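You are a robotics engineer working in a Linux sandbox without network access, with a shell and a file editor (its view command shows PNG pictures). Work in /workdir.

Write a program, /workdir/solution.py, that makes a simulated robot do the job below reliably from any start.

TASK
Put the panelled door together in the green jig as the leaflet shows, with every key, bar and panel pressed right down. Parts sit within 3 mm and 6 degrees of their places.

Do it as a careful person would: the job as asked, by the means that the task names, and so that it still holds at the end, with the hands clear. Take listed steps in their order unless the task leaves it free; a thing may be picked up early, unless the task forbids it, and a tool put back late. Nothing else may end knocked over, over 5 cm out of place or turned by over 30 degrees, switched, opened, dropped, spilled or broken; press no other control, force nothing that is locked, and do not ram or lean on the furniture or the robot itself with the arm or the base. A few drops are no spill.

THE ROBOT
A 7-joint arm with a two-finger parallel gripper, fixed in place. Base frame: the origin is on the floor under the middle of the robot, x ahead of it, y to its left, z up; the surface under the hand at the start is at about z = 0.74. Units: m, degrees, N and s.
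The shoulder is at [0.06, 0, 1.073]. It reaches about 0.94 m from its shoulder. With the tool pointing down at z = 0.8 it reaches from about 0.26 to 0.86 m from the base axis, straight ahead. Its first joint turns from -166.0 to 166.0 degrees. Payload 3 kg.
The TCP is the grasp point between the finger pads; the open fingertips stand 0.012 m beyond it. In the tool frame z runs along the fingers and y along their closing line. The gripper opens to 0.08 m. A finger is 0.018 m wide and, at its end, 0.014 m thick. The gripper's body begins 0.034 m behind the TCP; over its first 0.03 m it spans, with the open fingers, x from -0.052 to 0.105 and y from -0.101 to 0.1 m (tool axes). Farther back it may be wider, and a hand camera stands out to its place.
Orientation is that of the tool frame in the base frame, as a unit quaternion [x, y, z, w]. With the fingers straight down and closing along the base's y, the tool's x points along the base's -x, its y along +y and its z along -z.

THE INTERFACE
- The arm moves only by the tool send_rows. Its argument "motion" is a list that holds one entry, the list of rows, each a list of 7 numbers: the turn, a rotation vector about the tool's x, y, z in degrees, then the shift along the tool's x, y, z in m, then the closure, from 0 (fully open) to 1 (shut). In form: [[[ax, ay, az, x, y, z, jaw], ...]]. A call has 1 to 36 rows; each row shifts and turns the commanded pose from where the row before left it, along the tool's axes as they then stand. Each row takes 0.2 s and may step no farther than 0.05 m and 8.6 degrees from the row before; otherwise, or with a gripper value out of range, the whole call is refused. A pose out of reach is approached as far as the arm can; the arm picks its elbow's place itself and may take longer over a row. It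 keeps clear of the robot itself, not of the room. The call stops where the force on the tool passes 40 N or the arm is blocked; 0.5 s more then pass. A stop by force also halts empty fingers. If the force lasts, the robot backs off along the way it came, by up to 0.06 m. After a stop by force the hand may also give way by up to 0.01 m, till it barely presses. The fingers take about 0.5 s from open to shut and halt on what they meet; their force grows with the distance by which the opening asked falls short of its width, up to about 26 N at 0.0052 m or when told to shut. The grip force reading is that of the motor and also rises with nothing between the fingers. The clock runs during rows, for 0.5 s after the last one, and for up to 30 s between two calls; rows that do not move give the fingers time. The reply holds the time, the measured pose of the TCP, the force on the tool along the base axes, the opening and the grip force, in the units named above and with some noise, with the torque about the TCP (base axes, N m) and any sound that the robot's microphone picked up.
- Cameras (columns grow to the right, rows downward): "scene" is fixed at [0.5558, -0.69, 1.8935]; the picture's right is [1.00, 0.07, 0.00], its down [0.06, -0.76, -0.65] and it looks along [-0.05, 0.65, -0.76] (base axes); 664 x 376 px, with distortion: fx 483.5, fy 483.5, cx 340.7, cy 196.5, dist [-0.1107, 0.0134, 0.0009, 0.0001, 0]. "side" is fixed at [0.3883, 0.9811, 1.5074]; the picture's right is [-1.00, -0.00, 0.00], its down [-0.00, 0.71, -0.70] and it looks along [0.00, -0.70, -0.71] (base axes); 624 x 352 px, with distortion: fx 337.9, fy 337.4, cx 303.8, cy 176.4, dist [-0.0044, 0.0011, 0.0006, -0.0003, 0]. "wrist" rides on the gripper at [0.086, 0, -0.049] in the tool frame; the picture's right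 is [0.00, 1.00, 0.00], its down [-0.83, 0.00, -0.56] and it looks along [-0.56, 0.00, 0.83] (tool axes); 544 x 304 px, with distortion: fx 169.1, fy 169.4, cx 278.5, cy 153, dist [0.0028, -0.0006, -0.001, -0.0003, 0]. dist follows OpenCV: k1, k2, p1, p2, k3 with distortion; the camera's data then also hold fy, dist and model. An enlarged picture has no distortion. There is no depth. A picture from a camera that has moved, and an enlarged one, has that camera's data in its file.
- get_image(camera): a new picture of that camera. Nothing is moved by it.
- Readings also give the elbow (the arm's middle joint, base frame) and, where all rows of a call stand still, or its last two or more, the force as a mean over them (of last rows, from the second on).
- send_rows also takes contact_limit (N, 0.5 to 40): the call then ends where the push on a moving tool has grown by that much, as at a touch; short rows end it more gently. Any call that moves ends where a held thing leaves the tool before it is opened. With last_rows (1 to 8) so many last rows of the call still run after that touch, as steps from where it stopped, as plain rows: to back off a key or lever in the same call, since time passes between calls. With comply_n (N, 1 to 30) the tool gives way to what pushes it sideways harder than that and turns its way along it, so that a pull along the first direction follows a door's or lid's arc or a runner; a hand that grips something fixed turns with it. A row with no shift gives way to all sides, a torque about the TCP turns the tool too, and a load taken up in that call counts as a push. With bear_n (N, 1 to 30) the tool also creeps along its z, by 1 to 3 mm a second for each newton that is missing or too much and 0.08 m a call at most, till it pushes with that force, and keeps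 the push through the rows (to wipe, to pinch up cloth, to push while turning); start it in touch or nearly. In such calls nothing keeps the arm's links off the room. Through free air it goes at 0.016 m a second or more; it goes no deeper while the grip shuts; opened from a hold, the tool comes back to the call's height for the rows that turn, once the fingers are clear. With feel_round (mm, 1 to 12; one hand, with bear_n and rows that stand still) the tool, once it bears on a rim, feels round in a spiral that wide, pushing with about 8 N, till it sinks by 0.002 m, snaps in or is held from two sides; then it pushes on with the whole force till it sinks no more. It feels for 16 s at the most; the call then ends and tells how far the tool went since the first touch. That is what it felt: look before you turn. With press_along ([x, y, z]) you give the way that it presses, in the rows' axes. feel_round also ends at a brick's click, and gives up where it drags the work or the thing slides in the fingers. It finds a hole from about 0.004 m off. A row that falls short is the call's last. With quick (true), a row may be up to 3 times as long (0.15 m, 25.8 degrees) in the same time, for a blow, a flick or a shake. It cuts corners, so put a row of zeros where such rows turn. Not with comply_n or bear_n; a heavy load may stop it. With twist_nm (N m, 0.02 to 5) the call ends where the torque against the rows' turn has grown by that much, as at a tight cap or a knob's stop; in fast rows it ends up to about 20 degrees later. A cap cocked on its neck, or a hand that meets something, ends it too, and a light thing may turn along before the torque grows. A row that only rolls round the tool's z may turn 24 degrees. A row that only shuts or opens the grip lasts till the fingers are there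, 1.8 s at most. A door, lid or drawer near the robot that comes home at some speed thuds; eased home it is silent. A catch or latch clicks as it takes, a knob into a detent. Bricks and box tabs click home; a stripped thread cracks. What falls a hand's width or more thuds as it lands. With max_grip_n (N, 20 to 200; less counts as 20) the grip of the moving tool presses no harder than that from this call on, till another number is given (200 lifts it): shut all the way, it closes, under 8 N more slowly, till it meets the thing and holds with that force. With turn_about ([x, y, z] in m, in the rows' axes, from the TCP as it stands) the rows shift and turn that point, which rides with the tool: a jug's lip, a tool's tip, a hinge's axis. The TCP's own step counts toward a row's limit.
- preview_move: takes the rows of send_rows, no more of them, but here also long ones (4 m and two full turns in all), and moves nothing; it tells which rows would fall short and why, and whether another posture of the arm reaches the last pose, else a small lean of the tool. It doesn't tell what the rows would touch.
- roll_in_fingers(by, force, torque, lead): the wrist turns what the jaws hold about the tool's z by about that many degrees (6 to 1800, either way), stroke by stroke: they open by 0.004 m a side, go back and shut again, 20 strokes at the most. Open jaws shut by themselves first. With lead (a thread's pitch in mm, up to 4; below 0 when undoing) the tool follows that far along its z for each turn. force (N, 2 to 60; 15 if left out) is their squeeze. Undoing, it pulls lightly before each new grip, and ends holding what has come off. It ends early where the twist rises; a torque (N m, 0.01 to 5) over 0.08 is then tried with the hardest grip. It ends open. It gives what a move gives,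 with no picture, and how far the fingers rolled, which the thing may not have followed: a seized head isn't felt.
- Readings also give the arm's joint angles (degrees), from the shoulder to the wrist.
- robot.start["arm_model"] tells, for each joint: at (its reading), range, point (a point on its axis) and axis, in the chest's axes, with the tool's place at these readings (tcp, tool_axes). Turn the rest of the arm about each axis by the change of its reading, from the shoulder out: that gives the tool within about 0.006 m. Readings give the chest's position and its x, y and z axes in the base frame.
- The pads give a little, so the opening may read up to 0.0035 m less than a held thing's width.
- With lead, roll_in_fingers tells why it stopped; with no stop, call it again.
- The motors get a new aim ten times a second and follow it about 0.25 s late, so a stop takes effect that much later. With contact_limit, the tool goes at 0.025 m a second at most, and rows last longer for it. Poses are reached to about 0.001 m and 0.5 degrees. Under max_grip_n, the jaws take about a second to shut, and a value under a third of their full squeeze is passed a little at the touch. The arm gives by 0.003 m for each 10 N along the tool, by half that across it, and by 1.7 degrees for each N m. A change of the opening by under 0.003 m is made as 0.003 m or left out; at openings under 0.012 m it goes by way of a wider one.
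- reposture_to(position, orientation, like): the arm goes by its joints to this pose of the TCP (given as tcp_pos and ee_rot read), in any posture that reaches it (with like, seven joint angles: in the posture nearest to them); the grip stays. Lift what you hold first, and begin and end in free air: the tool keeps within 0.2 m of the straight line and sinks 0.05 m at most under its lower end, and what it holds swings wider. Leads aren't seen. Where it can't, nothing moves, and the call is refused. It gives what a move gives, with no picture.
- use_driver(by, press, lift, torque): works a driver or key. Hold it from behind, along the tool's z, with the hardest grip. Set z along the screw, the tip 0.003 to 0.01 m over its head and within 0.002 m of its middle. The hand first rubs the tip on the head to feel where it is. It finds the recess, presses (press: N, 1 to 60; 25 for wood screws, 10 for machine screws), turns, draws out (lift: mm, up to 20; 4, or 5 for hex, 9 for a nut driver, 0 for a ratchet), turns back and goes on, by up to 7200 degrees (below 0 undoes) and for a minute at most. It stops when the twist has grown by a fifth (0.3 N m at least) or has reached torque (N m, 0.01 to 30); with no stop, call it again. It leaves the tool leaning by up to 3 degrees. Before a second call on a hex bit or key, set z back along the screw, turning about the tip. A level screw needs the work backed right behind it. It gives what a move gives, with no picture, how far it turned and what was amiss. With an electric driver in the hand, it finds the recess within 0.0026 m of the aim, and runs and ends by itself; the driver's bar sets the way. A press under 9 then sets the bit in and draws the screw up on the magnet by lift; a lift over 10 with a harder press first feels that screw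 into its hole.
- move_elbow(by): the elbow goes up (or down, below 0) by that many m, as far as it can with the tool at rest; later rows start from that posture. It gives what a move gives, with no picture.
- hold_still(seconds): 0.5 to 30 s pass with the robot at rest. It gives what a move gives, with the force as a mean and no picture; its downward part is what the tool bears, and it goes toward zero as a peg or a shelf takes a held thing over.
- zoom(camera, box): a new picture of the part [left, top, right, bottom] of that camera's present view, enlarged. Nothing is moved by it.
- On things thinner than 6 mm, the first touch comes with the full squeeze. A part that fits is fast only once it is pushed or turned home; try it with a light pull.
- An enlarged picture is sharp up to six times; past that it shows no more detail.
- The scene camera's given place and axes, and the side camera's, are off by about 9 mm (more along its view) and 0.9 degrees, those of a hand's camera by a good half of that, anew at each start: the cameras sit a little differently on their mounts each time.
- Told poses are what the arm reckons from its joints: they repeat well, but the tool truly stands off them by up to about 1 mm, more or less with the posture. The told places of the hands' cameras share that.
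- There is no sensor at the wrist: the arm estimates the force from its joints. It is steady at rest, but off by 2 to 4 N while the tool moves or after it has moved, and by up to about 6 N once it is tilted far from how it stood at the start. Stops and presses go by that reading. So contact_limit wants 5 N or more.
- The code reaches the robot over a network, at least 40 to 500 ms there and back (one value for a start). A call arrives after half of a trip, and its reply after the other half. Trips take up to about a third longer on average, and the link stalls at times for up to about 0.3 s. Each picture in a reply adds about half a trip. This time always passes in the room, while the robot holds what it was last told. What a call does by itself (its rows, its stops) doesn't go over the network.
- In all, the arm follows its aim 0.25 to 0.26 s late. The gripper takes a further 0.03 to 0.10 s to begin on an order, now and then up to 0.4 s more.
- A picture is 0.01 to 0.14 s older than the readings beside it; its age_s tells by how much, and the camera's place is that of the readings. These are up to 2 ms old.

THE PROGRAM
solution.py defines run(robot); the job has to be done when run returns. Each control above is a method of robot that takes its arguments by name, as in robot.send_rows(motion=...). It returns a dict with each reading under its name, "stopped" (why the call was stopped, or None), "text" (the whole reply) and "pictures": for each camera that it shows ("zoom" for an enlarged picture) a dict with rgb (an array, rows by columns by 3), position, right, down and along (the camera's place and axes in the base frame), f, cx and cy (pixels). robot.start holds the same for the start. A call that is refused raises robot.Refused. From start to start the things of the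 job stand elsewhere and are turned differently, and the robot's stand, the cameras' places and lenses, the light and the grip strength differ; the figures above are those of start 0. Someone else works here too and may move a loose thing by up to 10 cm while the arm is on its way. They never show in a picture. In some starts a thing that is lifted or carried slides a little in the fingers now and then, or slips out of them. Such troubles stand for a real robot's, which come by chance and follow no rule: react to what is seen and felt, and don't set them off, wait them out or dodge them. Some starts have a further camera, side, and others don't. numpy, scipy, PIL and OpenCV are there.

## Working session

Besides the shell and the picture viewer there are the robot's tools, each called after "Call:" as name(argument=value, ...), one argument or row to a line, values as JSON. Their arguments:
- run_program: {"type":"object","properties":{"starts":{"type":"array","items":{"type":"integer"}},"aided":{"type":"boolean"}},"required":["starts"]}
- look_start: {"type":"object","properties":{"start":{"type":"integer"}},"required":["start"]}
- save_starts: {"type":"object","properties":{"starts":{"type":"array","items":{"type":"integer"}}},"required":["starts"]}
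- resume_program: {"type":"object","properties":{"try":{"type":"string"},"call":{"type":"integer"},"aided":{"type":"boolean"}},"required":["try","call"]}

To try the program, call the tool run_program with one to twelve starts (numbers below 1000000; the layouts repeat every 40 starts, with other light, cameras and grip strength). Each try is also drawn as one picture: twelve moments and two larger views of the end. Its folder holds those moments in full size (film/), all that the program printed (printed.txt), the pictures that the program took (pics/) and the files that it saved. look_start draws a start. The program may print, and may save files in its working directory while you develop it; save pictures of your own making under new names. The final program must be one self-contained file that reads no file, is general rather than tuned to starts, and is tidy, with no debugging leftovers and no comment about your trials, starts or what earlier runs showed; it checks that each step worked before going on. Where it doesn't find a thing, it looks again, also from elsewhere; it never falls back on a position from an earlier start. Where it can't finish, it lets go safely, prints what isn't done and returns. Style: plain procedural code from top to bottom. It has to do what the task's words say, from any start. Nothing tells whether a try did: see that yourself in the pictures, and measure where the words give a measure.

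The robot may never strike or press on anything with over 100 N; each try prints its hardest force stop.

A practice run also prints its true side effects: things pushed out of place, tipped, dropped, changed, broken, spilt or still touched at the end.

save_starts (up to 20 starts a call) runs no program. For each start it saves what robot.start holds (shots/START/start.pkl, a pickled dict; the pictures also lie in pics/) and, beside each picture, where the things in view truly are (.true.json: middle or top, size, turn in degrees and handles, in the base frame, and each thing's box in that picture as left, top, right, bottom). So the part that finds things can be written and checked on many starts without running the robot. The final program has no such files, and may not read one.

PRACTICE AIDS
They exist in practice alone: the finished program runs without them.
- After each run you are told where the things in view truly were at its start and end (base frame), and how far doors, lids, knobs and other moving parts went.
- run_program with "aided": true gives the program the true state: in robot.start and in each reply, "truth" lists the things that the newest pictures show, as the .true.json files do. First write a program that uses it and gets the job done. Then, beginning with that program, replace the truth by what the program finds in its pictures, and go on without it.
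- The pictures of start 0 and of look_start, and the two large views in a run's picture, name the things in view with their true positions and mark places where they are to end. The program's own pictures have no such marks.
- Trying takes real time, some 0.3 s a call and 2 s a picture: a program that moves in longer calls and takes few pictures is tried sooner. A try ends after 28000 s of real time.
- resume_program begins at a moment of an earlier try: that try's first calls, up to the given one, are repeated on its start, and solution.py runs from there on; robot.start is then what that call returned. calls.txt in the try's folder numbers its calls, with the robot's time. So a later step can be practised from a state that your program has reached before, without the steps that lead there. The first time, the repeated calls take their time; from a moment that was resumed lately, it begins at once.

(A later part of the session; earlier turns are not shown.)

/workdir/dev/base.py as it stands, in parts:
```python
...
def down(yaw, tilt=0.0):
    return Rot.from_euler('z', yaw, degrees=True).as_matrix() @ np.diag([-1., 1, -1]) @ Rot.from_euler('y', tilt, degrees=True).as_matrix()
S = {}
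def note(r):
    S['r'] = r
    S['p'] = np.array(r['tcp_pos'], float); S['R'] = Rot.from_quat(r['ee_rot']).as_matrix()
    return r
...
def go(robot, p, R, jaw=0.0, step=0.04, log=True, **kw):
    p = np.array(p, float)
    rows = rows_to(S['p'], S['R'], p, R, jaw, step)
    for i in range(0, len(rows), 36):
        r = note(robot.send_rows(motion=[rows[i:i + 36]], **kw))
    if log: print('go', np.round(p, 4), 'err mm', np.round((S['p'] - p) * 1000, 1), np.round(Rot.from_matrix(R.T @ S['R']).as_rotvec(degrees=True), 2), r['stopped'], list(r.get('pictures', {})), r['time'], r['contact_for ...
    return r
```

Call:
run_program(
  starts=[32],
)

```text
start 32: the program ran to its end; ended at 10 s after 9 calls; force stops 0; side effects: none; picture: runs/005_start32/film.png
truly, at the start (base frame, m): long mitred stile middle [0.436, 0.342, 0.757], turned 3.0 degrees; short mitred rail middle [0.485, 0.208, 0.757], turned 3.0 degrees; short cross bar middle [0.419, -0.35, 0.754], turned 5.0 degrees; long mitred stile middle [0.439, 0.274, 0.757], turned 3.0 degrees; short mitred rail middle [0.489, 0.14, 0.757], turned 3.0 degrees; short cross bar middle [0.423, -0.39, 0.754], turned 5.0 degrees; long middle bar middle [0.435, -0.305, 0.757], turned 5.0 degrees; walnut panel middle [0.333, -0.507, 0.758], turned -85.0 degrees; walnut panel middle [0.483, -0.493, 0.758], turned -85.0 degrees; oak panel middle [0.408, -0.5, 0.758], turned -85.0 degrees; oak panel middle [0.567, -0.411, 0.758], turned -85.0 degrees; walnut panel middle [0.557, -0.486, 0.758], turned -85.0 degrees; walnut panel middle [0.317, -0.436, 0.758], turned -85.0 degrees; butterfly key middle [0.304, 0.192, 0.76], turned -97.0 degrees; butterfly key middle [0.307, 0.136, 0.76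], turned -89.0 degrees; butterfly key middle [0.349, 0.195, 0.76], turned -81.0 degrees
truly, at the end (base frame, m): long mitred stile middle [0.436, 0.342, 0.757], turned 3.0 degrees; short mitred rail middle [0.485, 0.208, 0.757], turned 3.0 degrees; short cross bar middle [0.419, -0.35, 0.754], turned 5.0 degrees; long mitred stile middle [0.439, 0.274, 0.757], turned 3.0 degrees; short mitred rail middle [0.489, 0.14, 0.757], turned 3.0 degrees; short cross bar middle [0.423, -0.39, 0.754], turned 5.0 degrees; long middle bar middle [0.435, -0.305, 0.757], turned 5.0 degrees; walnut panel middle [0.333, -0.507, 0.758], turned -85.0 degrees; walnut panel middle [0.483, -0.493, 0.758], turned -85.0 degrees; oak panel middle [0.408, -0.5, 0.758], turned -85.0 degrees; oak panel middle [0.567, -0.411, 0.758], turned -85.0 degrees; walnut panel middle [0.557, -0.486, 0.758], turned -85.0 degrees; walnut panel middle [0.317, -0.436, 0.758], turned -85.0 degrees; butterfly key middle [0.304, 0.192, 0.76], turned -97.0 degrees; butterfly key middle [0.307, 0.136, 0.76], turned -89.0 degrees; butterfly key middle [0.349, 0.195, 0.76], turned -81.0 degrees
0.11, -0.07]
opening: 0.08
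grasp_force: 0.1
joint angles: [-39.4, -26.7, 16.2, 156.0, 9.1, 50.1, -30.6]
elbow: [0.0198, 0.0628, 1.391]
joints allow a turn about the tool's z of: [190.0, -230.0]
chest position: [-0.0, -0.0001, 1.073]
chest axes: [[1.0, 0.0, 0.0], [0.0, 1.0, 0.0], [0.0, 0.0, 1.0]]
dict_keys(['stopped', 'text', 'time', 'tcp_pos', 'ee_rot', 'contact_force', 'torque', 'opening', 'grasp_force', 'joint angles', 'elbow', "joints allow a turn about the tool's z of", 'chest position', 'chest axes', 'pictures'])
go [ 0.4  -0.15  1.  ] err mm [ 0.5 -0.1 -0.5] [0.   0.   0.11] None [] 3.1 [-0.5, 0.8, -0.5]
go [ 0.4  -0.15  1.  ] err mm [-0.2 -0.7  0.3] [ 0.    0.   -0.46] None [] 4.2 [0.0, -0.4, 0.6]
taken dict_keys(['stopped', 'text', 'taken', 'pictures']) {'position': array([ 0.3143, -0.1505,  1.0495]), 'right': array([-0.006 ,  1.    ,  0.0012]), 'down': array([0.8264, 0.0043, 0.5632]), 'along': array([ 0.5632,  0.0044, -0.8264]), 'f': 169.1, 'cx': 278.5, 'cy': 153.0, 'fy': 169.4, 'dist': array([ 0.0028, -0.0006, -0.001 , -0.0003,  0.    ]), 'model': 'radial', 'age_s': 0.044}
2.00 times; it has an f, cx and cy of its own dict_keys(['stopped', 'text', '2.00 times; it has an f, cx and cy of its own', 'pictures']) {'position': array([ 0.3143, -0.1505,  1.0494]), 'right': array([-0.0058,  1.    ,  0.0012]), 'down': array([0.8264, 0.0041, 0.5631]), 'along': array([ 0.5631,  0.0043, -0.8264]), 'f': 338.6, 'cx': 284.7, 'cy': 155.3, 'age_s': 0.037}
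1.00 times; it has an f, cx and cy of its own dict_keys(['stopped', 'text', '1.00 times; it has an f, cx and cy of its own', 'pictures']) {'position': array([ 0.3143, -0.1505,  1.0494]), 'right': array([-0.0058,  1.    ,  0.0012]), 'down': array([0.8264, 0.0041, 0.5631]), 'along': array([ 0.5631,  0.0043, -0.8264]), 'f': 169.2, 'cx': 278.1, 'cy': 153.9, 'age_s': 0.028}
go [ 0.4  -0.15  0.9 ] err mm [-0.2  0.8 -0.4] [-0.3  -0.17  0.41] None [] 8.2 [0.2, 0.8, 0.6]
go [ 0.4  -0.15  0.9 ] err mm [ 0.2  0.4 -0.1] [ 0.2   0.11 -0.26] None [] 9.3 [-0.9, -0.2, 1.0]
would fall short: row 1 (row 1: the arm is stretched; short by 0.121 m and 0.0 degrees; no clear posture reaches the last pose from here) {'stopped': None, 'text': 'would fall short: row 1 (row 1: the arm is stretched; short by 0.121 m and 0.0 degrees; no clear posture reaches the last pose from here)', 'would fall short': 'row 1 (row 1: the arm is stretched; short by 0.121 m and 0.0 degrees; no clear posture reaches the last pose from here)', 'pictures': {}}
```

```bash
cd /workdir; cat runs/005_start32/printed.txt | sed -n 1,26p | cut -c1-250; cat runs/005_start32/calls.txt
```

```text
time: 0.0
tcp_pos: [0.2993, -0.3572, 0.9891]
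ee_rot: [0.001, 1.0, 0.0, 0.0]
contact_force: [0.0, 0.0, 0.0]
torque: [0.0, 0.0, 0.0]
opening: 0.08
grasp_force: 0.1
joint angles: [-54.2, -13.6, -1.9, 146.9, -0.6, 46.7, -55.6]
elbow: [0.061, -0.006, 1.4]
chest position: [-0.0, -0.0001, 1.073]
chest axes: [[1.0, -0.0004, 0.0], [0.0004, 1.0, 0.0], [0.0, 0.0, 1.0]]
go [ 0.4  -0.15  1.  ] err mm [-0.2  0.7  0.4] [0.23 0.11 0.11] None [] 2.0 [-0.7, -0.4, -1.5]
time: 2.0
tcp_pos: [0.3998, -0.1493, 1.0004]
ee_rot: [0.001, 1.0, -0.002, -0.001]
contact_force: [-0.7, -0.4, -1.5]
torque: [-0.03, -0.11, -0.07]
opening: 0.08
grasp_force: 0.1
joint angles: [-39.4, -26.7, 16.2, 156.0, 9.1, 50.1, -30.6]
elbow: [0.0198, 0.0628, 1.391]
joints allow a turn about the tool's z of: [190.0, -230.0]
chest position: [-0.0, -0.0001, 1.073]
chest axes: [[1.0, 0.0, 0.0], [0.0, 1.0, 0.0], [0.0, 0.0, 1.0]]
dict_keys(['stopped', 'text', 'time', 'tcp_pos', 'ee_rot', 'contact_force', 'torque', 'opening', 'grasp_force', 'joint angles', 'elbow', "joints allow a turn about the tool's z of", 'chest position', 'chest axes', 'pictures'])
go [ 0.4  -0.15  1.  ] err mm [ 0.5 -0.1 -0.5] [0.   0.   0.11] None [] 3.1 [-0.5, 0.8, -0.5]
1 2.0 s send_rows
2 3.1 s send_rows
3 4.2 s send_rows
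4 4.5 s get_image
5 5.1 s zoom
6 5.6 s zoom
7 8.2 s send_rows
8 9.3 s send_rows
9 9.6 s preview_move
```

View /workdir/runs/005_start32/pics/001_wrist.png

```text
The path /workdir/runs/005_start32/pics/001_wrist.png does not exist. Please provide a valid path.
```

```bash
cd /workdir; ls runs/005_start32/pics; cat dev/base.py - > solution.py <<'E'
def campose(robot):
    p = robot.get_image(camera='wrist')['pictures']['wrist']
    return np.array(p['position']), np.array([p['right'], p['down'], p['along']]).T
def run(robot):
    note(robot.start)
    r = go(robot, [0.40, -0.15, 0.9], down(0))
    p0 = S['p'].copy(); R0 = S['R'].copy()
    def rep(tag):
        print(tag, np.round((S['p']-p0)*1000,1), np.round(Rot.from_matrix(R0.T@S['R']).as_rotvec(degrees=True),2), S['r']['contact_force'], S['r']['time'], S['r']['opening'])
    for k in range(3):
        note(robot.hold_still(seconds=0.5)); rep('hold')
    for k in range(6):
        note(robot.send_rows(motion=[[[0,0,0,0,0,0,0]]])); rep('zero')
    for k in range(4):
        note(robot.send_rows(motion=[[[0,0,0,0,0,0,0]]*4])); rep('zero4')
    for k in range(8):
        note(robot.send_rows(motion=[[[0,0,0,0,0.0003,0,0]]])); rep('y+0.3')
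    for k in range(8):
        note(robot.send_rows(motion=[[[0,0,0,0,0,0.001,0]]])); rep('z+1')
    for k in range(3):
        note(robot.hold_still(seconds=0.5)); rep('hold')
    for k in range(6):
        note(robot.send_rows(motion=[[[0,0,0,0,0,0.01*(-1)**k,0]]])); rep('z+-10')
        note(robot.hold_still(seconds=0.5)); rep('   hold')
    for k in range(6):
        note(robot.send_rows(motion=[[[0,0,0,0,0,0.01*(-1)**k,0]]], contact_limit=8)); rep('cl z+-10')
    for k in range(6):
        note(robot.send_rows(motion=[[[0,0,0,0,0,0.002*(-1)**k,0]]*5+[[0]*7]*2])); rep('slow z+-10')
    for k in range(6):
        note(robot.send_rows(motion=[[[0,0,0.3,0,0,0,0]]])); rep('rz.3')
    for j in (0.2,0.5,0.7,0.72,0.75,0.9,1.0,0.5):
        note(robot.send_rows(motion=[[[0,0,0,0,0,0,j]]])); rep('jaw %.2f'%j); print(S['r']['grasp_force'])
E
```

```text
000_scene.json
000_scene.png
000_side.json
000_side.png
000_wrist.json
000_wrist.png
004_wrist.json
004_wrist.png
005_zoom.json
005_zoom.png
007_zoom.json
007_zoom.png
```

Call:
run_program(
  starts=[32],
)

```text
start 32: the program ran to its end; ended at 92 s after 71 calls; force stops 0; side effects: none; picture: runs/006_start32/film.png
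truly, at the start (base frame, m): long mitred stile middle [0.436, 0.342, 0.757], turned 3.0 degrees; short mitred rail middle [0.485, 0.208, 0.757], turned 3.0 degrees; short cross bar middle [0.419, -0.35, 0.754], turned 5.0 degrees; long mitred stile middle [0.439, 0.274, 0.757], turned 3.0 degrees; short mitred rail middle [0.489, 0.14, 0.757], turned 3.0 degrees; short cross bar middle [0.423, -0.39, 0.754], turned 5.0 degrees; long middle bar middle [0.435, -0.305, 0.757], turned 5.0 degrees; walnut panel middle [0.333, -0.507, 0.758], turned -85.0 degrees; walnut panel middle [0.483, -0.493, 0.758], turned -85.0 degrees; oak panel middle [0.408, -0.5, 0.758], turned -85.0 degrees; oak panel middle [0.567, -0.411, 0.758], turned -85.0 degrees; walnut panel middle [0.557, -0.486, 0.758], turned -85.0 degrees; walnut panel middle [0.317, -0.436, 0.758], turned -85.0 degrees; butterfly key middle [0.304, 0.192, 0.76], turned -97.0 degrees; butterfly key middle [0.307, 0.136, 0.76], turned -89.0 degrees; butterfly key middle [0.349, 0.195, 0.76], turned -81.0 degrees
truly, at the end (base frame, m): long mitred stile middle [0.436, 0.342, 0.757], turned 3.0 degrees; short mitred rail middle [0.485, 0.208, 0.757], turned 3.0 degrees; short cross bar middle [0.419, -0.35, 0.754], turned 5.0 degrees; long mitred stile middle [0.439, 0.274, 0.757], turned 3.0 degrees; short mitred rail middle [0.489, 0.14, 0.757], turned 3.0 degrees; short cross bar middle [0.423, -0.39, 0.754], turned 5.0 degrees; long middle bar middle [0.435, -0.305, 0.757], turned 5.0 degrees; walnut panel middle [0.333, -0.507, 0.758], turned -85.0 degrees; walnut panel middle [0.483, -0.493, 0.758], turned -85.0 degrees; oak panel middle [0.408, -0.5, 0.758], turned -85.0 degrees; oak panel middle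 [0.567, -0.411, 0.758], turned -85.0 degrees; walnut panel middle [0.557, -0.486, 0.758], turned -85.0 degrees; walnut panel middle [0.317, -0.436, 0.758], turned -85.0 degrees; butterfly key middle [0.304, 0.192, 0.76], turned -97.0 degrees; butterfly key middle [0.307, 0.136, 0.76], turned -89.0 degrees; butterfly key middle [0.349, 0.195, 0.76], turned -81.0 degrees
.4 0.08
   hold [  0.1   1.6 -17.4] [0. 0. 0.] [0.1, -0.7, 0.2] 42.8 0.08
z+-10 [ 0.3  1.6 -8. ] [ 0.    0.   -0.11] [-0.9, 0.3, -1.6] 43.8 0.08
   hold [ 0.3  1.6 -8.2] [0. 0. 0.] [-0.8, 0.3, -1.6] 45.1 0.08
z+-10 [ -0.2   1.9 -18.3] [0. 0. 0.] [-0.6, 1.6, 1.3] 46.2 0.08
   hold [ -0.2   1.9 -18.1] [0. 0. 0.] [-0.6, 1.7, 1.2] 47.6 0.08
z+-10 [-0.2  1.7 -7.9] [ 0.    0.   -0.11] [-0.1, 0.7, 0.2] 48.6 0.08
   hold [-0.3  1.7 -8.2] [0. 0. 0.] [0.0, 0.6, 0.1] 50.0 0.08
z+-10 [  0.    1.9 -17.6] [0. 0. 0.] [1.4, -0.6, 1.1] 51.0 0.08
   hold [  0.    1.9 -18.1] [0. 0. 0.] [1.9, -0.7, 1.2] 52.4 0.08
z+-10 [-0.3  1.8 -8.3] [0. 0. 0.] [0.1, -0.3, -1.4] 53.4 0.08
   hold [-0.3  1.8 -8.4] [0. 0. 0.] [0.0, -0.2, -1.3] 54.9 0.08
cl z+-10 [ -0.2   2.2 -18.4] [0. 0. 0.] [-0.8, 0.5, 1.2] 56.1 0.08
cl z+-10 [-0.4  1.9 -8.5] [0. 0. 0.] [-0.4, 0.6, -1.0] 57.4 0.08
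cl z+-10 [ -0.1   1.9 -18.5] [0. 0. 0.] [-0.9, 1.0, 0.6] 58.6 0.08
cl z+-10 [ 0.5  2.7 -8.1] [0. 0. 0.] [0.3, 0.2, 0.7] 60.0 0.08
cl z+-10 [  0.    2.4 -17.6] [0. 0. 0.] [1.3, 0.6, -0.3] 61.2 0.08
cl z+-10 [-0.5  2.6 -7.9] [0. 0. 0.] [0.2, 0.8, 0.5] 62.4 0.08
slow z+-10 [  0.3   2.1 -17.9] [0. 0. 0.] [0.8, 0.6, 2.2] 64.6 0.08
slow z+-10 [ 0.1  2.2 -8. ] [0. 0. 0.] [0.4, -0.3, 0.0] 66.9 0.08
slow z+-10 [ -0.1   2.  -18.1] [0. 0. 0.] [-0.1, 0.2, 1.7] 69.2 0.08
slow z+-10 [ 0.2  2.  -8.2] [0. 0. 0.] [1.5, 0.9, 0.5] 71.4 0.08
slow z+-10 [ -0.2   2.  -17.9] [0. 0. 0.] [0.3, 0.8, 1.3] 73.6 0.08
slow z+-10 [ 0.1  1.6 -8. ] [0. 0. 0.] [0.7, -0.7, 1.0] 75.9 0.08
rz.3 [ 0.1  1.6 -8.1] [0. 0. 0.] [0.5, -0.7, 0.7] 76.9 0.08
rz.3 [ 0.1  1.6 -8. ] [0.   0.   0.46] [0.4, -0.8, -0.1] 78.0 0.08
rz.3 [ 0.1  1.8 -8. ] [0.   0.   0.34] [1.2, -0.6, 1.0] 79.1 0.08
rz.3 [ 0.1  1.6 -8. ] [0.   0.   1.03] [0.9, 0.2, -0.1] 80.2 0.08
rz.3 [ 0.1  1.6 -8. ] [0.   0.   1.49] [0.2, 0.6, 0.3] 81.2 0.08
rz.3 [ 0.1  1.6 -8. ] [0.   0.   1.49] [0.3, 0.6, 0.5] 82.3 0.08
jaw 0.20 [ 0.1  1.6 -8. ] [0.   0.   1.49] [0.3, 0.6, 0.5] 83.6 0.064
0.1
jaw 0.50 [ 0.1  1.6 -8. ] [0.   0.   1.49] [0.1, 0.6, 0.6] 84.8 0.04
0.0
jaw 0.70 [ 0.1  1.6 -8. ] [0.   0.   1.49] [0.2, 0.7, 0.4] 86.1 0.024
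0.0
jaw 0.72 [ 0.1  1.6 -8. ] [0.   0.   1.49] [0.4, 0.6, 0.5] 87.2 0.024
0.0
jaw 0.75 [ 0.1  1.6 -8. ] [0.   0.   1.49] [0.2, 0.7, 0.5] 88.4 0.0198
0.0
jaw 0.90 [ 0.1  1.6 -8. ] [0.   0.   1.49] [0.1, 0.4, 0.3] 89.6 0.008
0.1
jaw 1.00 [ 0.1  1.6 -8. ] [0.   0.   1.49] [0.2, 0.6, 0.4] 90.9 0.0
28.2
jaw 0.50 [ 0.1  1.6 -8. ] [0.   0.   1.49] [0.1, 0.6, 0.5] 92.2 0.04
0.0
```

```bash
cd /workdir; sed -n 1,36p runs/006_start32/printed.txt
```

```text
go [ 0.4  -0.15  0.9 ] err mm [-0.1  0.6  0.3] [0.   0.   0.11] None [] 2.4 [-1.2, 0.8, 1.2]
hold [ 0.  -0.2  0. ] [0. 0. 0.] [-1.2, 0.9, 1.0] 3.8 0.08
hold [ 0.  -0.2  0. ] [0. 0. 0.] [-1.2, 0.8, 1.1] 5.2 0.08
hold [ 0.  -0.2  0. ] [0. 0. 0.] [-1.1, 0.8, 1.0] 6.5 0.08
zero [ 0.  -0.2  0. ] [0. 0. 0.] [-1.1, 0.9, 1.1] 7.5 0.08
zero [ 0.  -0.2  0. ] [0. 0. 0.] [-1.1, 0.8, 1.0] 8.6 0.08
zero [ 0.  -0.2  0. ] [0. 0. 0.] [-1.1, 0.9, 1.2] 9.6 0.08
zero [ 0.  -0.2  0. ] [0. 0. 0.] [-1.1, 0.7, 1.2] 10.6 0.08
zero [ 0.  -0.2  0. ] [0. 0. 0.] [-1.2, 0.7, 1.3] 11.7 0.08
zero [ 0.  -0.2  0. ] [0. 0. 0.] [-1.1, 0.8, 1.2] 12.7 0.08
zero4 [ 0.  -0.2  0. ] [0. 0. 0.] [-1.0, 0.8, 1.1] 14.4 0.08
zero4 [ 0.  -0.2  0. ] [0. 0. 0.] [-1.2, 0.7, 1.2] 16.0 0.08
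zero4 [ 0.  -0.2  0. ] [0. 0. 0.] [-1.0, 0.7, 1.0] 17.6 0.08
zero4 [ 0.  -0.2  0. ] [0. 0. 0.] [-1.1, 0.7, 1.1] 19.2 0.08
y+0.3 [ 0.  -0.2  0. ] [0. 0. 0.] [-1.3, 0.7, 1.2] 20.3 0.08
y+0.3 [ 0.  -0.2  0. ] [0. 0. 0.] [-1.1, 1.0, 1.2] 21.4 0.08
y+0.3 [ 0.5  0.6 -0.2] [0. 0. 0.] [-1.1, 0.7, 1.9] 22.4 0.08
y+0.3 [ 0.5  0.6 -0.2] [0. 0. 0.] [-1.0, 0.6, 1.9] 23.6 0.08
y+0.3 [-0.2  1.1 -0.2] [0. 0. 0.] [0.3, 0.2, 2.1] 24.6 0.08
y+0.3 [-0.2  1.1 -0.3] [0. 0. 0.] [0.3, 0.3, 1.9] 25.6 0.08
y+0.3 [ 0.3  1.5 -0.2] [ 0.    0.   -0.11] [0.3, 0.1, 0.4] 26.8 0.08
y+0.3 [ 0.2  1.4 -0.2] [0. 0. 0.] [0.4, 0.3, 0.5] 27.9 0.08
z+1 [ 0.1  1.7 -1.2] [0. 0. 0.] [0.2, -0.1, 1.1] 28.9 0.08
z+1 [ 0.1  1.7 -1.9] [0. 0. 0.] [-0.4, 0.2, -0.3] 30.0 0.08
z+1 [ 0.1  1.6 -3.1] [0. 0. 0.] [-0.2, -0.6, -0.3] 31.1 0.08
z+1 [ 0.2  1.5 -4. ] [0. 0. 0.] [0.3, -0.1, 1.3] 32.2 0.08
z+1 [ 0.2  1.4 -5.1] [0. 0. 0.] [0.2, -0.1, 1.5] 33.2 0.08
z+1 [ 0.2  1.5 -6. ] [0. 0. 0.] [-0.3, 0.2, 0.6] 34.2 0.08
z+1 [ 0.1  1.9 -7. ] [0. 0. 0.] [0.3, -0.3, 0.2] 35.3 0.08
z+1 [ 0.2  1.7 -8.2] [0. 0. 0.] [0.4, -0.1, 0.9] 36.4 0.08
hold [ 0.2  1.7 -8.1] [0. 0. 0.] [0.4, -0.2, 0.9] 37.7 0.08
hold [ 0.2  1.7 -8.1] [0. 0. 0.] [0.5, -0.1, 0.9] 39.0 0.08
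hold [ 0.2  1.7 -8.1] [0. 0. 0.] [0.5, 0.0, 1.0] 40.4 0.08
z+-10 [  0.2   1.5 -17.4] [0. 0. 0.] [0.2, -0.8, 0.2] 41.4 0.08
   hold [  0.1   1.6 -17.4] [0. 0. 0.] [0.1, -0.7, 0.2] 42.8 0.08
z+-10 [ 0.3  1.6 -8. ] [ 0.    0.   -0.11] [-0.9, 0.3, -1.6] 43.8 0.08
```

View /workdir/runs/005_start32/pics/004_wrist.png

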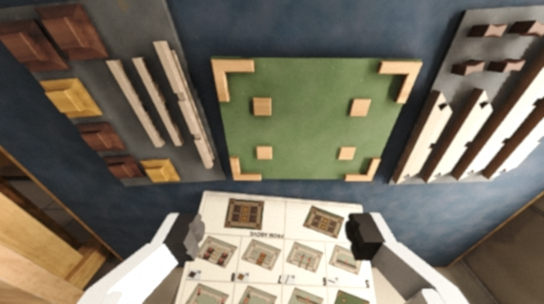

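```bash
cd /workdir; cat > dev/base.py <<'E'
import cv2, numpy as np, pickle, time
from scipy.spatial.transform import Rotation as Rot
def down(yaw, tilt=0.0):
    return Rot.from_euler('z', yaw, degrees=True).as_matrix() @ np.diag([-1., 1, -1]) @ Rot.from_euler('y', tilt, degrees=True).as_matrix()
S = {'pics': []}
def note(r, sync=False):
    S['r'] = r
    S['p'] = np.array(r['tcp_pos'], float); S['R'] = Rot.from_quat(r['ee_rot']).as_matrix()
    if sync or r['stopped']: S['cp'] = S['p'].copy(); S['cR'] = S['R'].copy()
    return r
def rows_to(p0, R0, p, R, jaw, step=0.04, ang=8.0):
    rv = Rot.from_matrix(R0.T @ R).as_rotvec(degrees=True)
    n = int(max(1, np.ceil(np.linalg.norm(p - p0) / step), np.ceil(np.linalg.norm(rv) / ang)))
    rows = []; Rk = R0
    for k in range(n):
        rows.append([*(rv / n), *(Rk.T @ (p - p0) / n), jaw])
        Rk = Rk @ Rot.from_rotvec(rv / n, degrees=True).as_matrix()
    return [[float(v) for v in r] for r in rows]
def go(robot, p, R, jaw=0.0, step=0.04, log=True, **kw):
    p = np.array(p, float)
    rows = rows_to(S['cp'], S['cR'], p, R, jaw, step)
    S['cp'], S['cR'] = p, R
    for i in range(0, len(rows), 36):
        r = note(robot.send_rows(motion=[rows[i:i + 36]], **kw))
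    if log: print('go', np.round(p, 4), 'err mm', np.round((S['p'] - p) * 1000, 1), np.round(Rot.from_matrix(R.T @ S['R']).as_rotvec(degrees=True), 2), r['stopped'], r['time'], r['contact_force'], r['joint angles'])
    return r
CAMP = np.array([0.086, 0, -0.049]); CAMA = np.array([-0.563, 0, 0.8265])
def aim(robot, target, dist, yaw, tilt=0.0, jaw=0.0):
    R = down(yaw, tilt)
    return go(robot, np.array(target) - R @ (CAMP + CAMA * dist), R, jaw)
def snap(robot, tag, k=1.0, c=(272, 152)):
    w, h = 272 / k, 152 / k
    r = robot.zoom(camera='wrist', box=[int(c[0] - w), int(c[1] - h), int(c[0] + w), int(c[1] + h)])
    p = dict(r['pictures']['zoom']); p['tag'] = tag; p['tp'] = S['p']; p['tR'] = S['R']; p['q'] = S['r']['joint angles']
    S['pics'].append(p)
    return p
def dump():
    pickle.dump(S['pics'], open('pics.pkl', 'wb'))
E
cat dev/base.py - > solution.py <<'E'
def run(robot):
    note(robot.start, True)
    J = [0.445, -0.085, 0.75]
    go(robot, [0.40, -0.15, 1.0], down(0))
    snap(robot, 'over')
    for yaw, tilt, d in ((0, 0, 0.26), (0, 25, 0.26), (70, 0, 0.3), (-70, 0, 0.3), (-70, 25, 0.26), (70, 25, 0.26), (0, -15, 0.3)):
        aim(robot, J, d, yaw, tilt); snap(robot, 'jig', 1.4)
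    aim(robot, [0.35, -0.21, 0.755], 0.18, 0, 0); snap(robot, 'jigc', 3)
    aim(robot, [0.35, -0.21, 0.755], 0.18, -80, 0); snap(robot, 'jigc', 3)
    aim(robot, [0.35, -0.21, 0.755], 0.18, 80, 0); snap(robot, 'jigc', 3)
    for yaw in (-90, -30, 30, 90):
        aim(robot, [0.40, 0.2, 0.757], 0.2, yaw, 0); snap(robot, 'rail', 1.3); snap(robot, 'railz', 4)
    for yaw in (-90, 0, 90):
        aim(robot, [0.44, 0.27, 0.757], 0.22, yaw, 0); snap(robot, 'stile', 1.2); snap(robot, 'stilez', 3)
    for yaw, tilt in ((90, 0), (45, 0), (90, -25), (150, -25)):
        aim(robot, [0.349, 0.195, 0.76], 0.17 if tilt == 0 else 0.2, yaw, tilt); snap(robot, 'key', 6)
    go(robot, [0.40, 0.0, 0.95], down(30))
    for yaw, tilt in ((-90, 0), (-90, -25), (-20, 0), (90, -20)):
        aim(robot, [0.425, -0.33, 0.757], 0.22, yaw, tilt); snap(robot, 'bars', 1.3); snap(robot, 'barsz', 3)
    for yaw, tilt in ((5, 0), (-85, -25), (-40, 25)):
        aim(robot, [0.408, -0.5, 0.758], 0.2, yaw, tilt); snap(robot, 'pan', 3.5)
    dump()
E
```

```text
(no output)
```

Call:
run_program(
  starts=[32],
)

```text
start 32: the program ran to its end; ended at 111 s after 70 calls; force stops 0; side effects: none; picture: runs/007_start32/film.png
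truly, at the start (base frame, m): long mitred stile middle [0.436, 0.342, 0.757], turned 3.0 degrees; short mitred rail middle [0.485, 0.208, 0.757], turned 3.0 degrees; short cross bar middle [0.419, -0.35, 0.754], turned 5.0 degrees; long mitred stile middle [0.439, 0.274, 0.757], turned 3.0 degrees; short mitred rail middle [0.489, 0.14, 0.757], turned 3.0 degrees; short cross bar middle [0.423, -0.39, 0.754], turned 5.0 degrees; long middle bar middle [0.435, -0.305, 0.757], turned 5.0 degrees; walnut panel middle [0.333, -0.507, 0.758], turned -85.0 degrees; walnut panel middle [0.483, -0.493, 0.758], turned -85.0 degrees; oak panel middle [0.408, -0.5, 0.758], turned -85.0 degrees; oak panel middle [0.567, -0.411, 0.758], turned -85.0 degrees; walnut panel middle [0.557, -0.486, 0.758], turned -85.0 degrees; walnut panel middle [0.317, -0.436, 0.758], turned -85.0 degrees; butterfly key middle [0.304, 0.192, 0.76], turned -97.0 degrees; butterfly key middle [0.307, 0.136, 0.76], turned -89.0 degrees; butterfly key middle [0.349, 0.195, 0.76], turned -81.0 degrees
truly, at the end (base frame, m): long mitred stile middle [0.436, 0.342, 0.757], turned 3.0 degrees; short mitred rail middle [0.485, 0.208, 0.757], turned 3.0 degrees; short cross bar middle [0.419, -0.35, 0.754], turned 5.0 degrees; long mitred stile middle [0.439, 0.274, 0.757], turned 3.0 degrees; short mitred rail middle [0.489, 0.14, 0.757], turned 3.0 degrees; short cross bar middle [0.423, -0.39, 0.754], turned 5.0 degrees; long middle bar middle [0.435, -0.305, 0.757], turned 5.0 degrees; walnut panel middle [0.333, -0.507, 0.758], turned -85.0 degrees; walnut panel middle [0.483, -0.493, 0.758], turned -85.0 degrees; oak panel middle [0.408, -0.5, 0.758], turned -85.0 degrees; oak panel middle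 [0.567, -0.411, 0.758], turned -85.0 degrees; walnut panel middle [0.557, -0.486, 0.758], turned -85.0 degrees; walnut panel middle [0.317, -0.436, 0.758], turned -85.0 degrees; butterfly key middle [0.304, 0.192, 0.76], turned -97.0 degrees; butterfly key middle [0.307, 0.136, 0.76], turned -89.0 degrees; butterfly key middle [0.349, 0.195, 0.76], turned -81.0 degrees
 [  0.57   7.65 -12.16] None 50.6 [0.0, 1.9, -0.2] [-44.4, -39.9, 91.6, 157.7, 58.9, 49.2, -48.2]
go [0.4    0.1734 0.8733] err mm [-36.1  10.1 -26.4] [ -5.93   4.47 -11.95] None 54.1 [-1.2, 0.8, 0.9] [-52.5, -26.4, 93.7, 156.7, 44.4, 38.7, -101.5]
go [0.44   0.3079 0.8898] err mm [-64.   15.8 -40.5] [  6.01  -4.22 -11.53] None 60.6 [-0.4, 0.9, -0.1] [-52.4, -61.7, 99.1, 135.5, 69.6, 69.7, 78.5]
go [0.4021 0.27   0.8898] err mm [-55.5   9.  -33.4] [  4.25   6.21 -11.95] None 64.8 [1.9, 0.6, 0.2] [-46.3, -47.2, 96.8, 146.1, 61.2, 57.9, -10.4]
go [0.44   0.2321 0.8898] err mm [-48.7  18.2 -35.8] [ -6.26   4.31 -11.78] None 69.0 [-1.3, 2.2, 1.4] [-61.3, -29.8, 104.0, 145.5, 44.1, 44.5, -96.0]
go [0.349  0.1853 0.8515] err mm [-40.   -2.8 -22. ] [ -6.09   4.14 -11.53] None 71.5 [-0.5, 1.3, 0.9] [-40.8, -24.3, 90.8, 164.0, 49.9, 34.1, -99.3]
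go [0.3421 0.1881 0.8515] err mm [-40.5  -3.7 -21.8] [ -1.39   7.26 -11.71] None 74.0 [0.1, 0.7, 0.8] [-38.7, -34.0, 92.4, 163.4, 60.4, 41.8, -60.3]
go [0.349  0.1217 0.8542] err mm [-26.1  -0.9 -17. ] [-10.27   4.15  -8.04] None 76.8 [-0.1, 1.3, 0.8] [-39.1, -13.4, 63.2, 167.8, 63.4, 38.9, -134.7]
go [0.4124 0.1584 0.8542] err mm [-35.6  10.5 -26.9] [-11.41  -3.18  -7.74] None 79.8 [-0.9, 1.6, 0.6] [-36.7, 20.3, 56.0, 145.7, -4.5, 49.6, -135.0]
go [0.4  0.   0.95] err mm [  6.9  20.2 -16. ] [  0.74   7.45 -11.54] None 84.3 [0.1, 1.1, 1.0] [-51.5, -34.2, 61.6, 158.3, 33.0, 51.2, -61.4]
go [ 0.425  -0.2921  0.8898] err mm [60.6 27.5  0.5] [  6.01  -4.22 -11.37] None 88.2 [0.9, 0.9, 0.7] [-134.3, -40.2, 104.8, 132.5, 44.7, 48.6, 18.2]
go [ 0.425  -0.2396  0.8614] err mm [46.8 23.2 -2.2] [  0.4   -4.42 -12.82] None 91.0 [0.4, 0.0, 1.1] [-116.6, -50.6, 109.5, 146.3, 54.5, 21.4, 26.4]
go [ 0.3894 -0.3171  0.8898] err mm [66.8 21.   6.2] [  6.05   4.53 -12.17] None 94.8 [0.7, 0.0, 0.2] [-144.4, -24.4, 110.9, 136.0, 24.9, 40.0, -44.1]
go [ 0.425  -0.411   0.8689] err mm [82.9 28.3  8.3] [-9.69  4.26 -9.1 ] None 99.4 [-2.2, 2.1, 0.3] [-163.7, -74.1, 98.5, 98.2, 68.8, 96.0, -179.8]
go [ 0.3815 -0.5023  0.8743] err mm [112.1  50.4  14.3] [ -2.01   3.29 -35.01] None 103.4 [0.7, 1.0, 0.7] [-163.7, -81.7, 92.7, 101.7, 78.7, 86.5, -124.7]
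go [ 0.4016 -0.427   0.8522] err mm [63.6 48.5 17.2] [-11.78   1.88 -32.86] None 107.2 [-1.3, -0.9, 0.4] [-138.3, -82.7, 97.3, 132.3, 103.5, 61.5, -45.0]
go [ 0.4272 -0.5161  0.8746] err mm [93.6 93.2  7.6] [ 12.63  -8.74 -21.84] None 110.1 [0.9, 1.0, 0.9] [-163.5, -83.4, 93.6, 92.3, 66.8, 91.3, -59.4]
```

```bash
cd /workdir; cut -c1-200 runs/007_start32/printed.txt | head -18
```

```text
go [ 0.4  -0.15  1.  ] err mm [-0.2  0.7  0.4] [0.23 0.11 0.11] None 2.0 [-0.7, -0.4, -1.5] [-39.4, -26.7, 16.2, 156.0, 9.1, 50.1, -30.6]
go [ 0.3846 -0.085   0.9159] err mm [-0.4  0.9 -0.1] [0.11 0.   0.11] None 4.0 [-0.7, -0.6, 1.6] [-33.2, -21.7, 22.0, 166.8, 14.0, 34.3, -24.2]
go [ 0.4604 -0.085   0.9259] err mm [0.1 0.8 0.1] [ 0.2  -0.04  0.16] None 6.2 [-0.9, 0.4, 1.3] [-38.3, 3.5, 28.3, 135.6, -6.5, 66.1, -5.6]
go [ 0.4166 -0.1629  0.949 ] err mm [ 0.5  0.4 -0. ] [ 0.13 -0.19 -0.05] None 9.7 [0.5, 2.3, -0.3] [-37.5, -15.7, 13.6, 155.7, 6.0, 39.7, -99.0]
go [ 0.4166 -0.0071  0.949 ] err mm [-0.2  0.3 -0.5] [0.23 0.12 0.21] None 14.6 [0.5, -0.5, 0.8] [-45.7, -30.9, 49.1, 160.2, 32.5, 46.2, 45.3]
go [ 0.4503 -0.0995  0.9259] err mm [-0.1 -0.3 -0.3] [-0.04 -0.04  0.14] None 16.9 [0.2, 0.9, 0.2] [-58.6, -2.4, 37.4, 143.0, 23.7, 58.4, 32.7]
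go [ 0.4503 -0.0705  0.9259] err mm [ 0.3  0.2 -0.4] [ 0.44 -0.03 -0.05] None 21.9 [1.9, 0.3, 1.1] [-49.1, -10.4, 47.2, 151.1, -23.2, 45.6, -55.4]
go [ 0.3134 -0.085   0.9207] err mm [24.2  2.1  0.5] [  1.21   6.2  -12.79] None 25.6 [1.9, 0.8, 0.2] [-70.1, -78.1, 73.9, 173.7, 80.3, 74.4, -78.3]
go [ 0.3347 -0.21    0.8548] err mm [42.6  3.9  6.1] [  4.25   6.09 -11.83] None 28.0 [0.7, 1.3, 0.6] [-111.4, -72.2, 93.1, 151.7, 77.3, 69.0, -91.3]
go [ 0.3473 -0.1949  0.8548] err mm [39.2  6.8  4.5] [  6.49  -3.35 -11.87] None 31.5 [0.1, -0.9, 0.6] [-108.0, -78.0, 93.0, 151.7, 80.5, 74.3, -9.4]
go [ 0.3473 -0.2251  0.8548] err mm [46.7  7.4  6.1] [ -5.15   5.43 -12.18] None 37.1 [-0.3, 2.0, 0.1] [-115.3, -63.9, 94.7, 148.8, 72.5, 61.6, -169.7]
go [0.4    0.2266 0.8733] err mm [-47.8   9.  -29.7] [  6.01  -4.55 -11.7 ] None 43.7 [-1.3, -0.8, -0.5] [-47.0, -59.4, 95.9, 149.4, 71.3, 65.6, 69.7]
go [0.377  0.2133 0.8733] err mm [-44.2   4.  -26.3] [  6.72   3.32 -11.76] None 47.2 [1.2, 0.6, 1.0] [-43.0, -50.2, 93.6, 154.7, 66.5, 58.2, 11.3]
go [0.377  0.1867 0.8733] err mm [-38.6   4.9 -25.2] [  0.57   7.65 -12.16] None 50.6 [0.0, 1.9, -0.2] [-44.4, -39.9, 91.6, 157.7, 58.9, 49.2, -48.2]
go [0.4    0.1734 0.8733] err mm [-36.1  10.1 -26.4] [ -5.93   4.47 -11.95] None 54.1 [-1.2, 0.8, 0.9] [-52.5, -26.4, 93.7, 156.7, 44.4, 38.7, -101.5]
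go [0.44   0.3079 0.8898] err mm [-64.   15.8 -40.5] [  6.01  -4.22 -11.53] None 60.6 [-0.4, 0.9, -0.1] [-52.4, -61.7, 99.1, 135.5, 69.6, 69.7, 78.5]
go [0.4021 0.27   0.8898] err mm [-55.5   9.  -33.4] [  4.25   6.21 -11.95] None 64.8 [1.9, 0.6, 0.2] [-46.3, -47.2, 96.8, 146.1, 61.2, 57.9, -10.4]
go [0.44   0.2321 0.8898] err mm [-48.7  18.2 -35.8] [ -6.26   4.31 -11.78] None 69.0 [-1.3, 2.2, 1.4] [-61.3, -29.8, 104.0, 145.5, 44.1, 44.5, -96.0]
```

```bash
cd /workdir; cat > dev/mont.py <<'E'
import sys,pickle,cv2,numpy as np
def mont(ims,cols,out,scale=1.0):
    ims=[cv2.resize(i,None,fx=scale,fy=scale,interpolation=cv2.INTER_CUBIC if scale>1 else cv2.INTER_AREA) if scale!=1 else i for i in ims]
    h=max(i.shape[0] for i in ims); w=max(i.shape[1] for i in ims)
    rows=(len(ims)+cols-1)//cols
    M=np.zeros((rows*h,cols*w,3),np.uint8)
    for k,i in enumerate(ims): M[k//cols*h:k//cols*h+i.shape[0],k%cols*w:k%cols*w+i.shape[1]]=i
    cv2.imwrite(out,M)
if __name__=='__main__':
    P=pickle.load(open(sys.argv[1],'rb')); idx=eval(sys.argv[2]); cols=int(sys.argv[3]); sc=float(sys.argv[4]) if len(sys.argv)>4 else 1
    ims=[]
    for k in idx:
        im=np.ascontiguousarray(P[k]['rgb'][::-1,::-1,::-1]); cv2.putText(im,'%d %s'%(k,P[k]['tag']),(4,14),0,0.45,(0,255,255),1); ims.append(im)
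    mont(ims,cols,'/tmp/a.png',sc)
E
python3 dev/mont.py runs/007_start32/pics.pkl "[1,2,3,6,8,10,11,12,13,14,17,18]" 3
```

```text
(no output)
```

View /tmp/a.png

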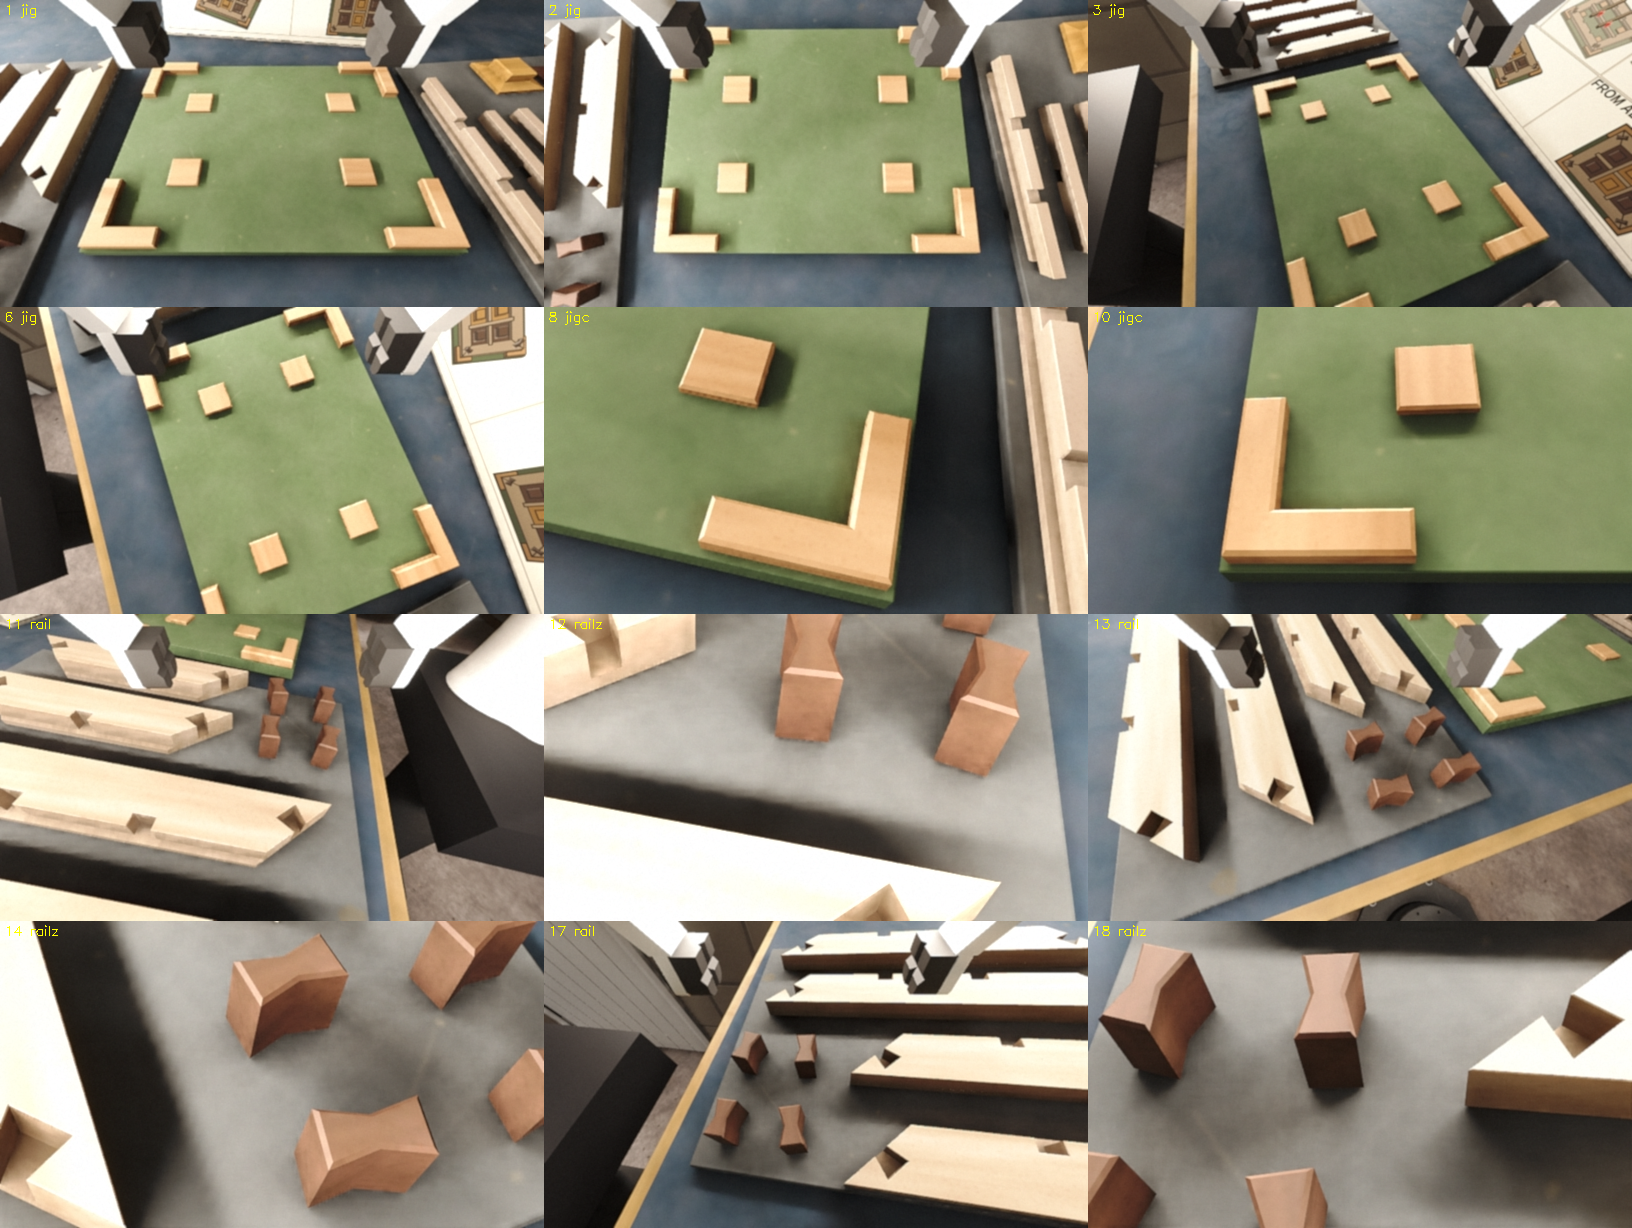

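```bash
cd /workdir; cat >> dev/base.py <<'E'
def fk(q):
    m = S['arm']; R = np.eye(3); t = np.zeros(3); ax = []; pt = []
    for a, p, d in zip(m['axis'], m['point'], np.radians(np.array(q) - m['at'])):
        a = np.array(a) / np.linalg.norm(a); p = np.array(p)
        ax.append(R @ a); pt.append(R @ p + t)
        Q = Rot.from_rotvec(a * d).as_matrix()
        t = t + R @ (p - Q @ p); R = R @ Q
    tcp = R @ m['tcp'] + t
    J = np.array([np.r_[np.cross(a, tcp - p), a] for a, p in zip(ax, pt)]).T
    return tcp + S['chest'], R @ np.array(m['tool_axes']).T, J
def ik(p, R):
    az = np.degrees(np.arctan2(p[1], p[0] - 0.06)); yaw = np.degrees(np.arctan2(R[1, 1], R[0, 1])) - 90
    q7 = (az - yaw + 225) % 360 - 225
    q = np.array([az, 10, 0, 120, 0, 50, q7], float); free = [0, 1, 3, 4, 5, 6]
    for _ in range(60):
        p1, R1, J = fk(q)
        e = np.r_[p - p1, 0.3 * Rot.from_matrix(R @ R1.T).as_rotvec()]
        J = J[:, free] * np.array([1, 1, 1, .3, .3, .3])[:, None]
        d = np.degrees(np.linalg.solve(J.T @ J + 1e-4 * np.eye(6), J.T @ e))
        q[free] += d * min(1, 15 / (abs(d).max() + 1e-9))
        if np.linalg.norm(e) < 1e-4: break
    rg = np.array(S['arm']['range'])
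    return q, np.linalg.norm(e) < 1e-3 and (q > rg[:, 0] + 1).all() and (q < rg[:, 1] - 1).all()
def begin(robot):
    note(robot.start, True); S['arm'] = robot.start['arm_model']; S['chest'] = np.array(robot.start['chest position'])
def fly(robot, p, R):
    p = np.array(p, float)
    q, ok = ik(p, R)
    try:
        r = note(robot.reposture_to(position=[float(v) for v in p], orientation=[float(v) for v in Rot.from_matrix(R).as_quat()], like=[float(v) for v in q]), True)
    except robot.Refused as e:
        print('refused', ok, np.round(q), e); return None
    print('fly', ok, np.round(p, 3), 'err', np.round((S['p'] - p) * 1000, 1), np.round(Rot.from_matrix(R.T @ S['R']).as_rotvec(degrees=True), 2), r['stopped'], r['time'], np.round(q), r['joint angles'])
    return r
def aim(robot, target, dist, yaw, tilt=0.0):
    R = down(yaw, tilt)
    return fly(robot, np.array(target) - R @ (CAMP + CAMA * dist), R)
E
cat dev/base.py - > solution.py <<'E'
def run(robot):
    begin(robot)
    J = [0.445, -0.085, 0.75]
    fly(robot, [0.40, -0.15, 1.0], down(0))
    snap(robot, 'over')
    for yaw, tilt, d in ((0, 0, 0.26), (0, 25, 0.26), (70, 0, 0.3), (-70, 0, 0.3), (-70, 25, 0.26), (70, 25, 0.26), (170, 0, 0.34)):
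        aim(robot, J, d, yaw, tilt); snap(robot, 'jig', 1.4)
    for yaw, tilt in ((0, 0), (-80, -15), (80, -15), (170, -15)):
        aim(robot, [0.365, -0.205, 0.755], 0.2, yaw, tilt); snap(robot, 'jigc', 4)
    for yaw, tilt in ((-87, 0), (-87, -25), (-87, 30), (-40, 0), (-40, -20), (3, 0), (93, 0)):
        aim(robot, [0.405, 0.205, 0.76], 0.2, yaw, tilt); snap(robot, 'railz', 5)
    for yaw, tilt in ((-87, 0), (-87, -25), (-87, 30), (3, 0)):
        aim(robot, [0.485, 0.22, 0.76], 0.2, yaw, tilt); snap(robot, 'rail', 1.3); snap(robot, 'railn', 6)
    for yaw, tilt in ((-87, 0), (-87, 30), (93, 0)):
        aim(robot, [0.436, 0.342, 0.76], 0.22, yaw, tilt); snap(robot, 'stile', 1.2); snap(robot, 'stilez', 3)
    for yaw, tilt in ((9, 0), (-81, 0), (-81, -30), (-81, 33), (99, -30), (189, -30)):
        aim(robot, [0.349, 0.195, 0.76], 0.17 if tilt >= 0 else 0.21, yaw, tilt); snap(robot, 'key', 6)
    fly(robot, [0.40, 0.0, 0.95], down(30))
    for yaw, tilt in ((-85, 0), (-85, -30), (-85, 33), (5, 0), (95, -30)):
        aim(robot, [0.43, -0.33, 0.757], 0.22, yaw, tilt); snap(robot, 'bars', 1.3); snap(robot, 'barsz', 3.5)
    for yaw, tilt in ((5, 0), (5, -20), (-40, 0)):
        aim(robot, [0.335, -0.33, 0.757], 0.2, yaw, tilt); snap(robot, 'barend', 3.5)
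    for yaw, tilt in ((5, 0), (-85, -30), (-85, 33), (95, -30)):
        aim(robot, [0.408, -0.5, 0.758], 0.21, yaw, tilt); snap(robot, 'pan', 3.5)
    dump()
E
```

```text
(no output)
```

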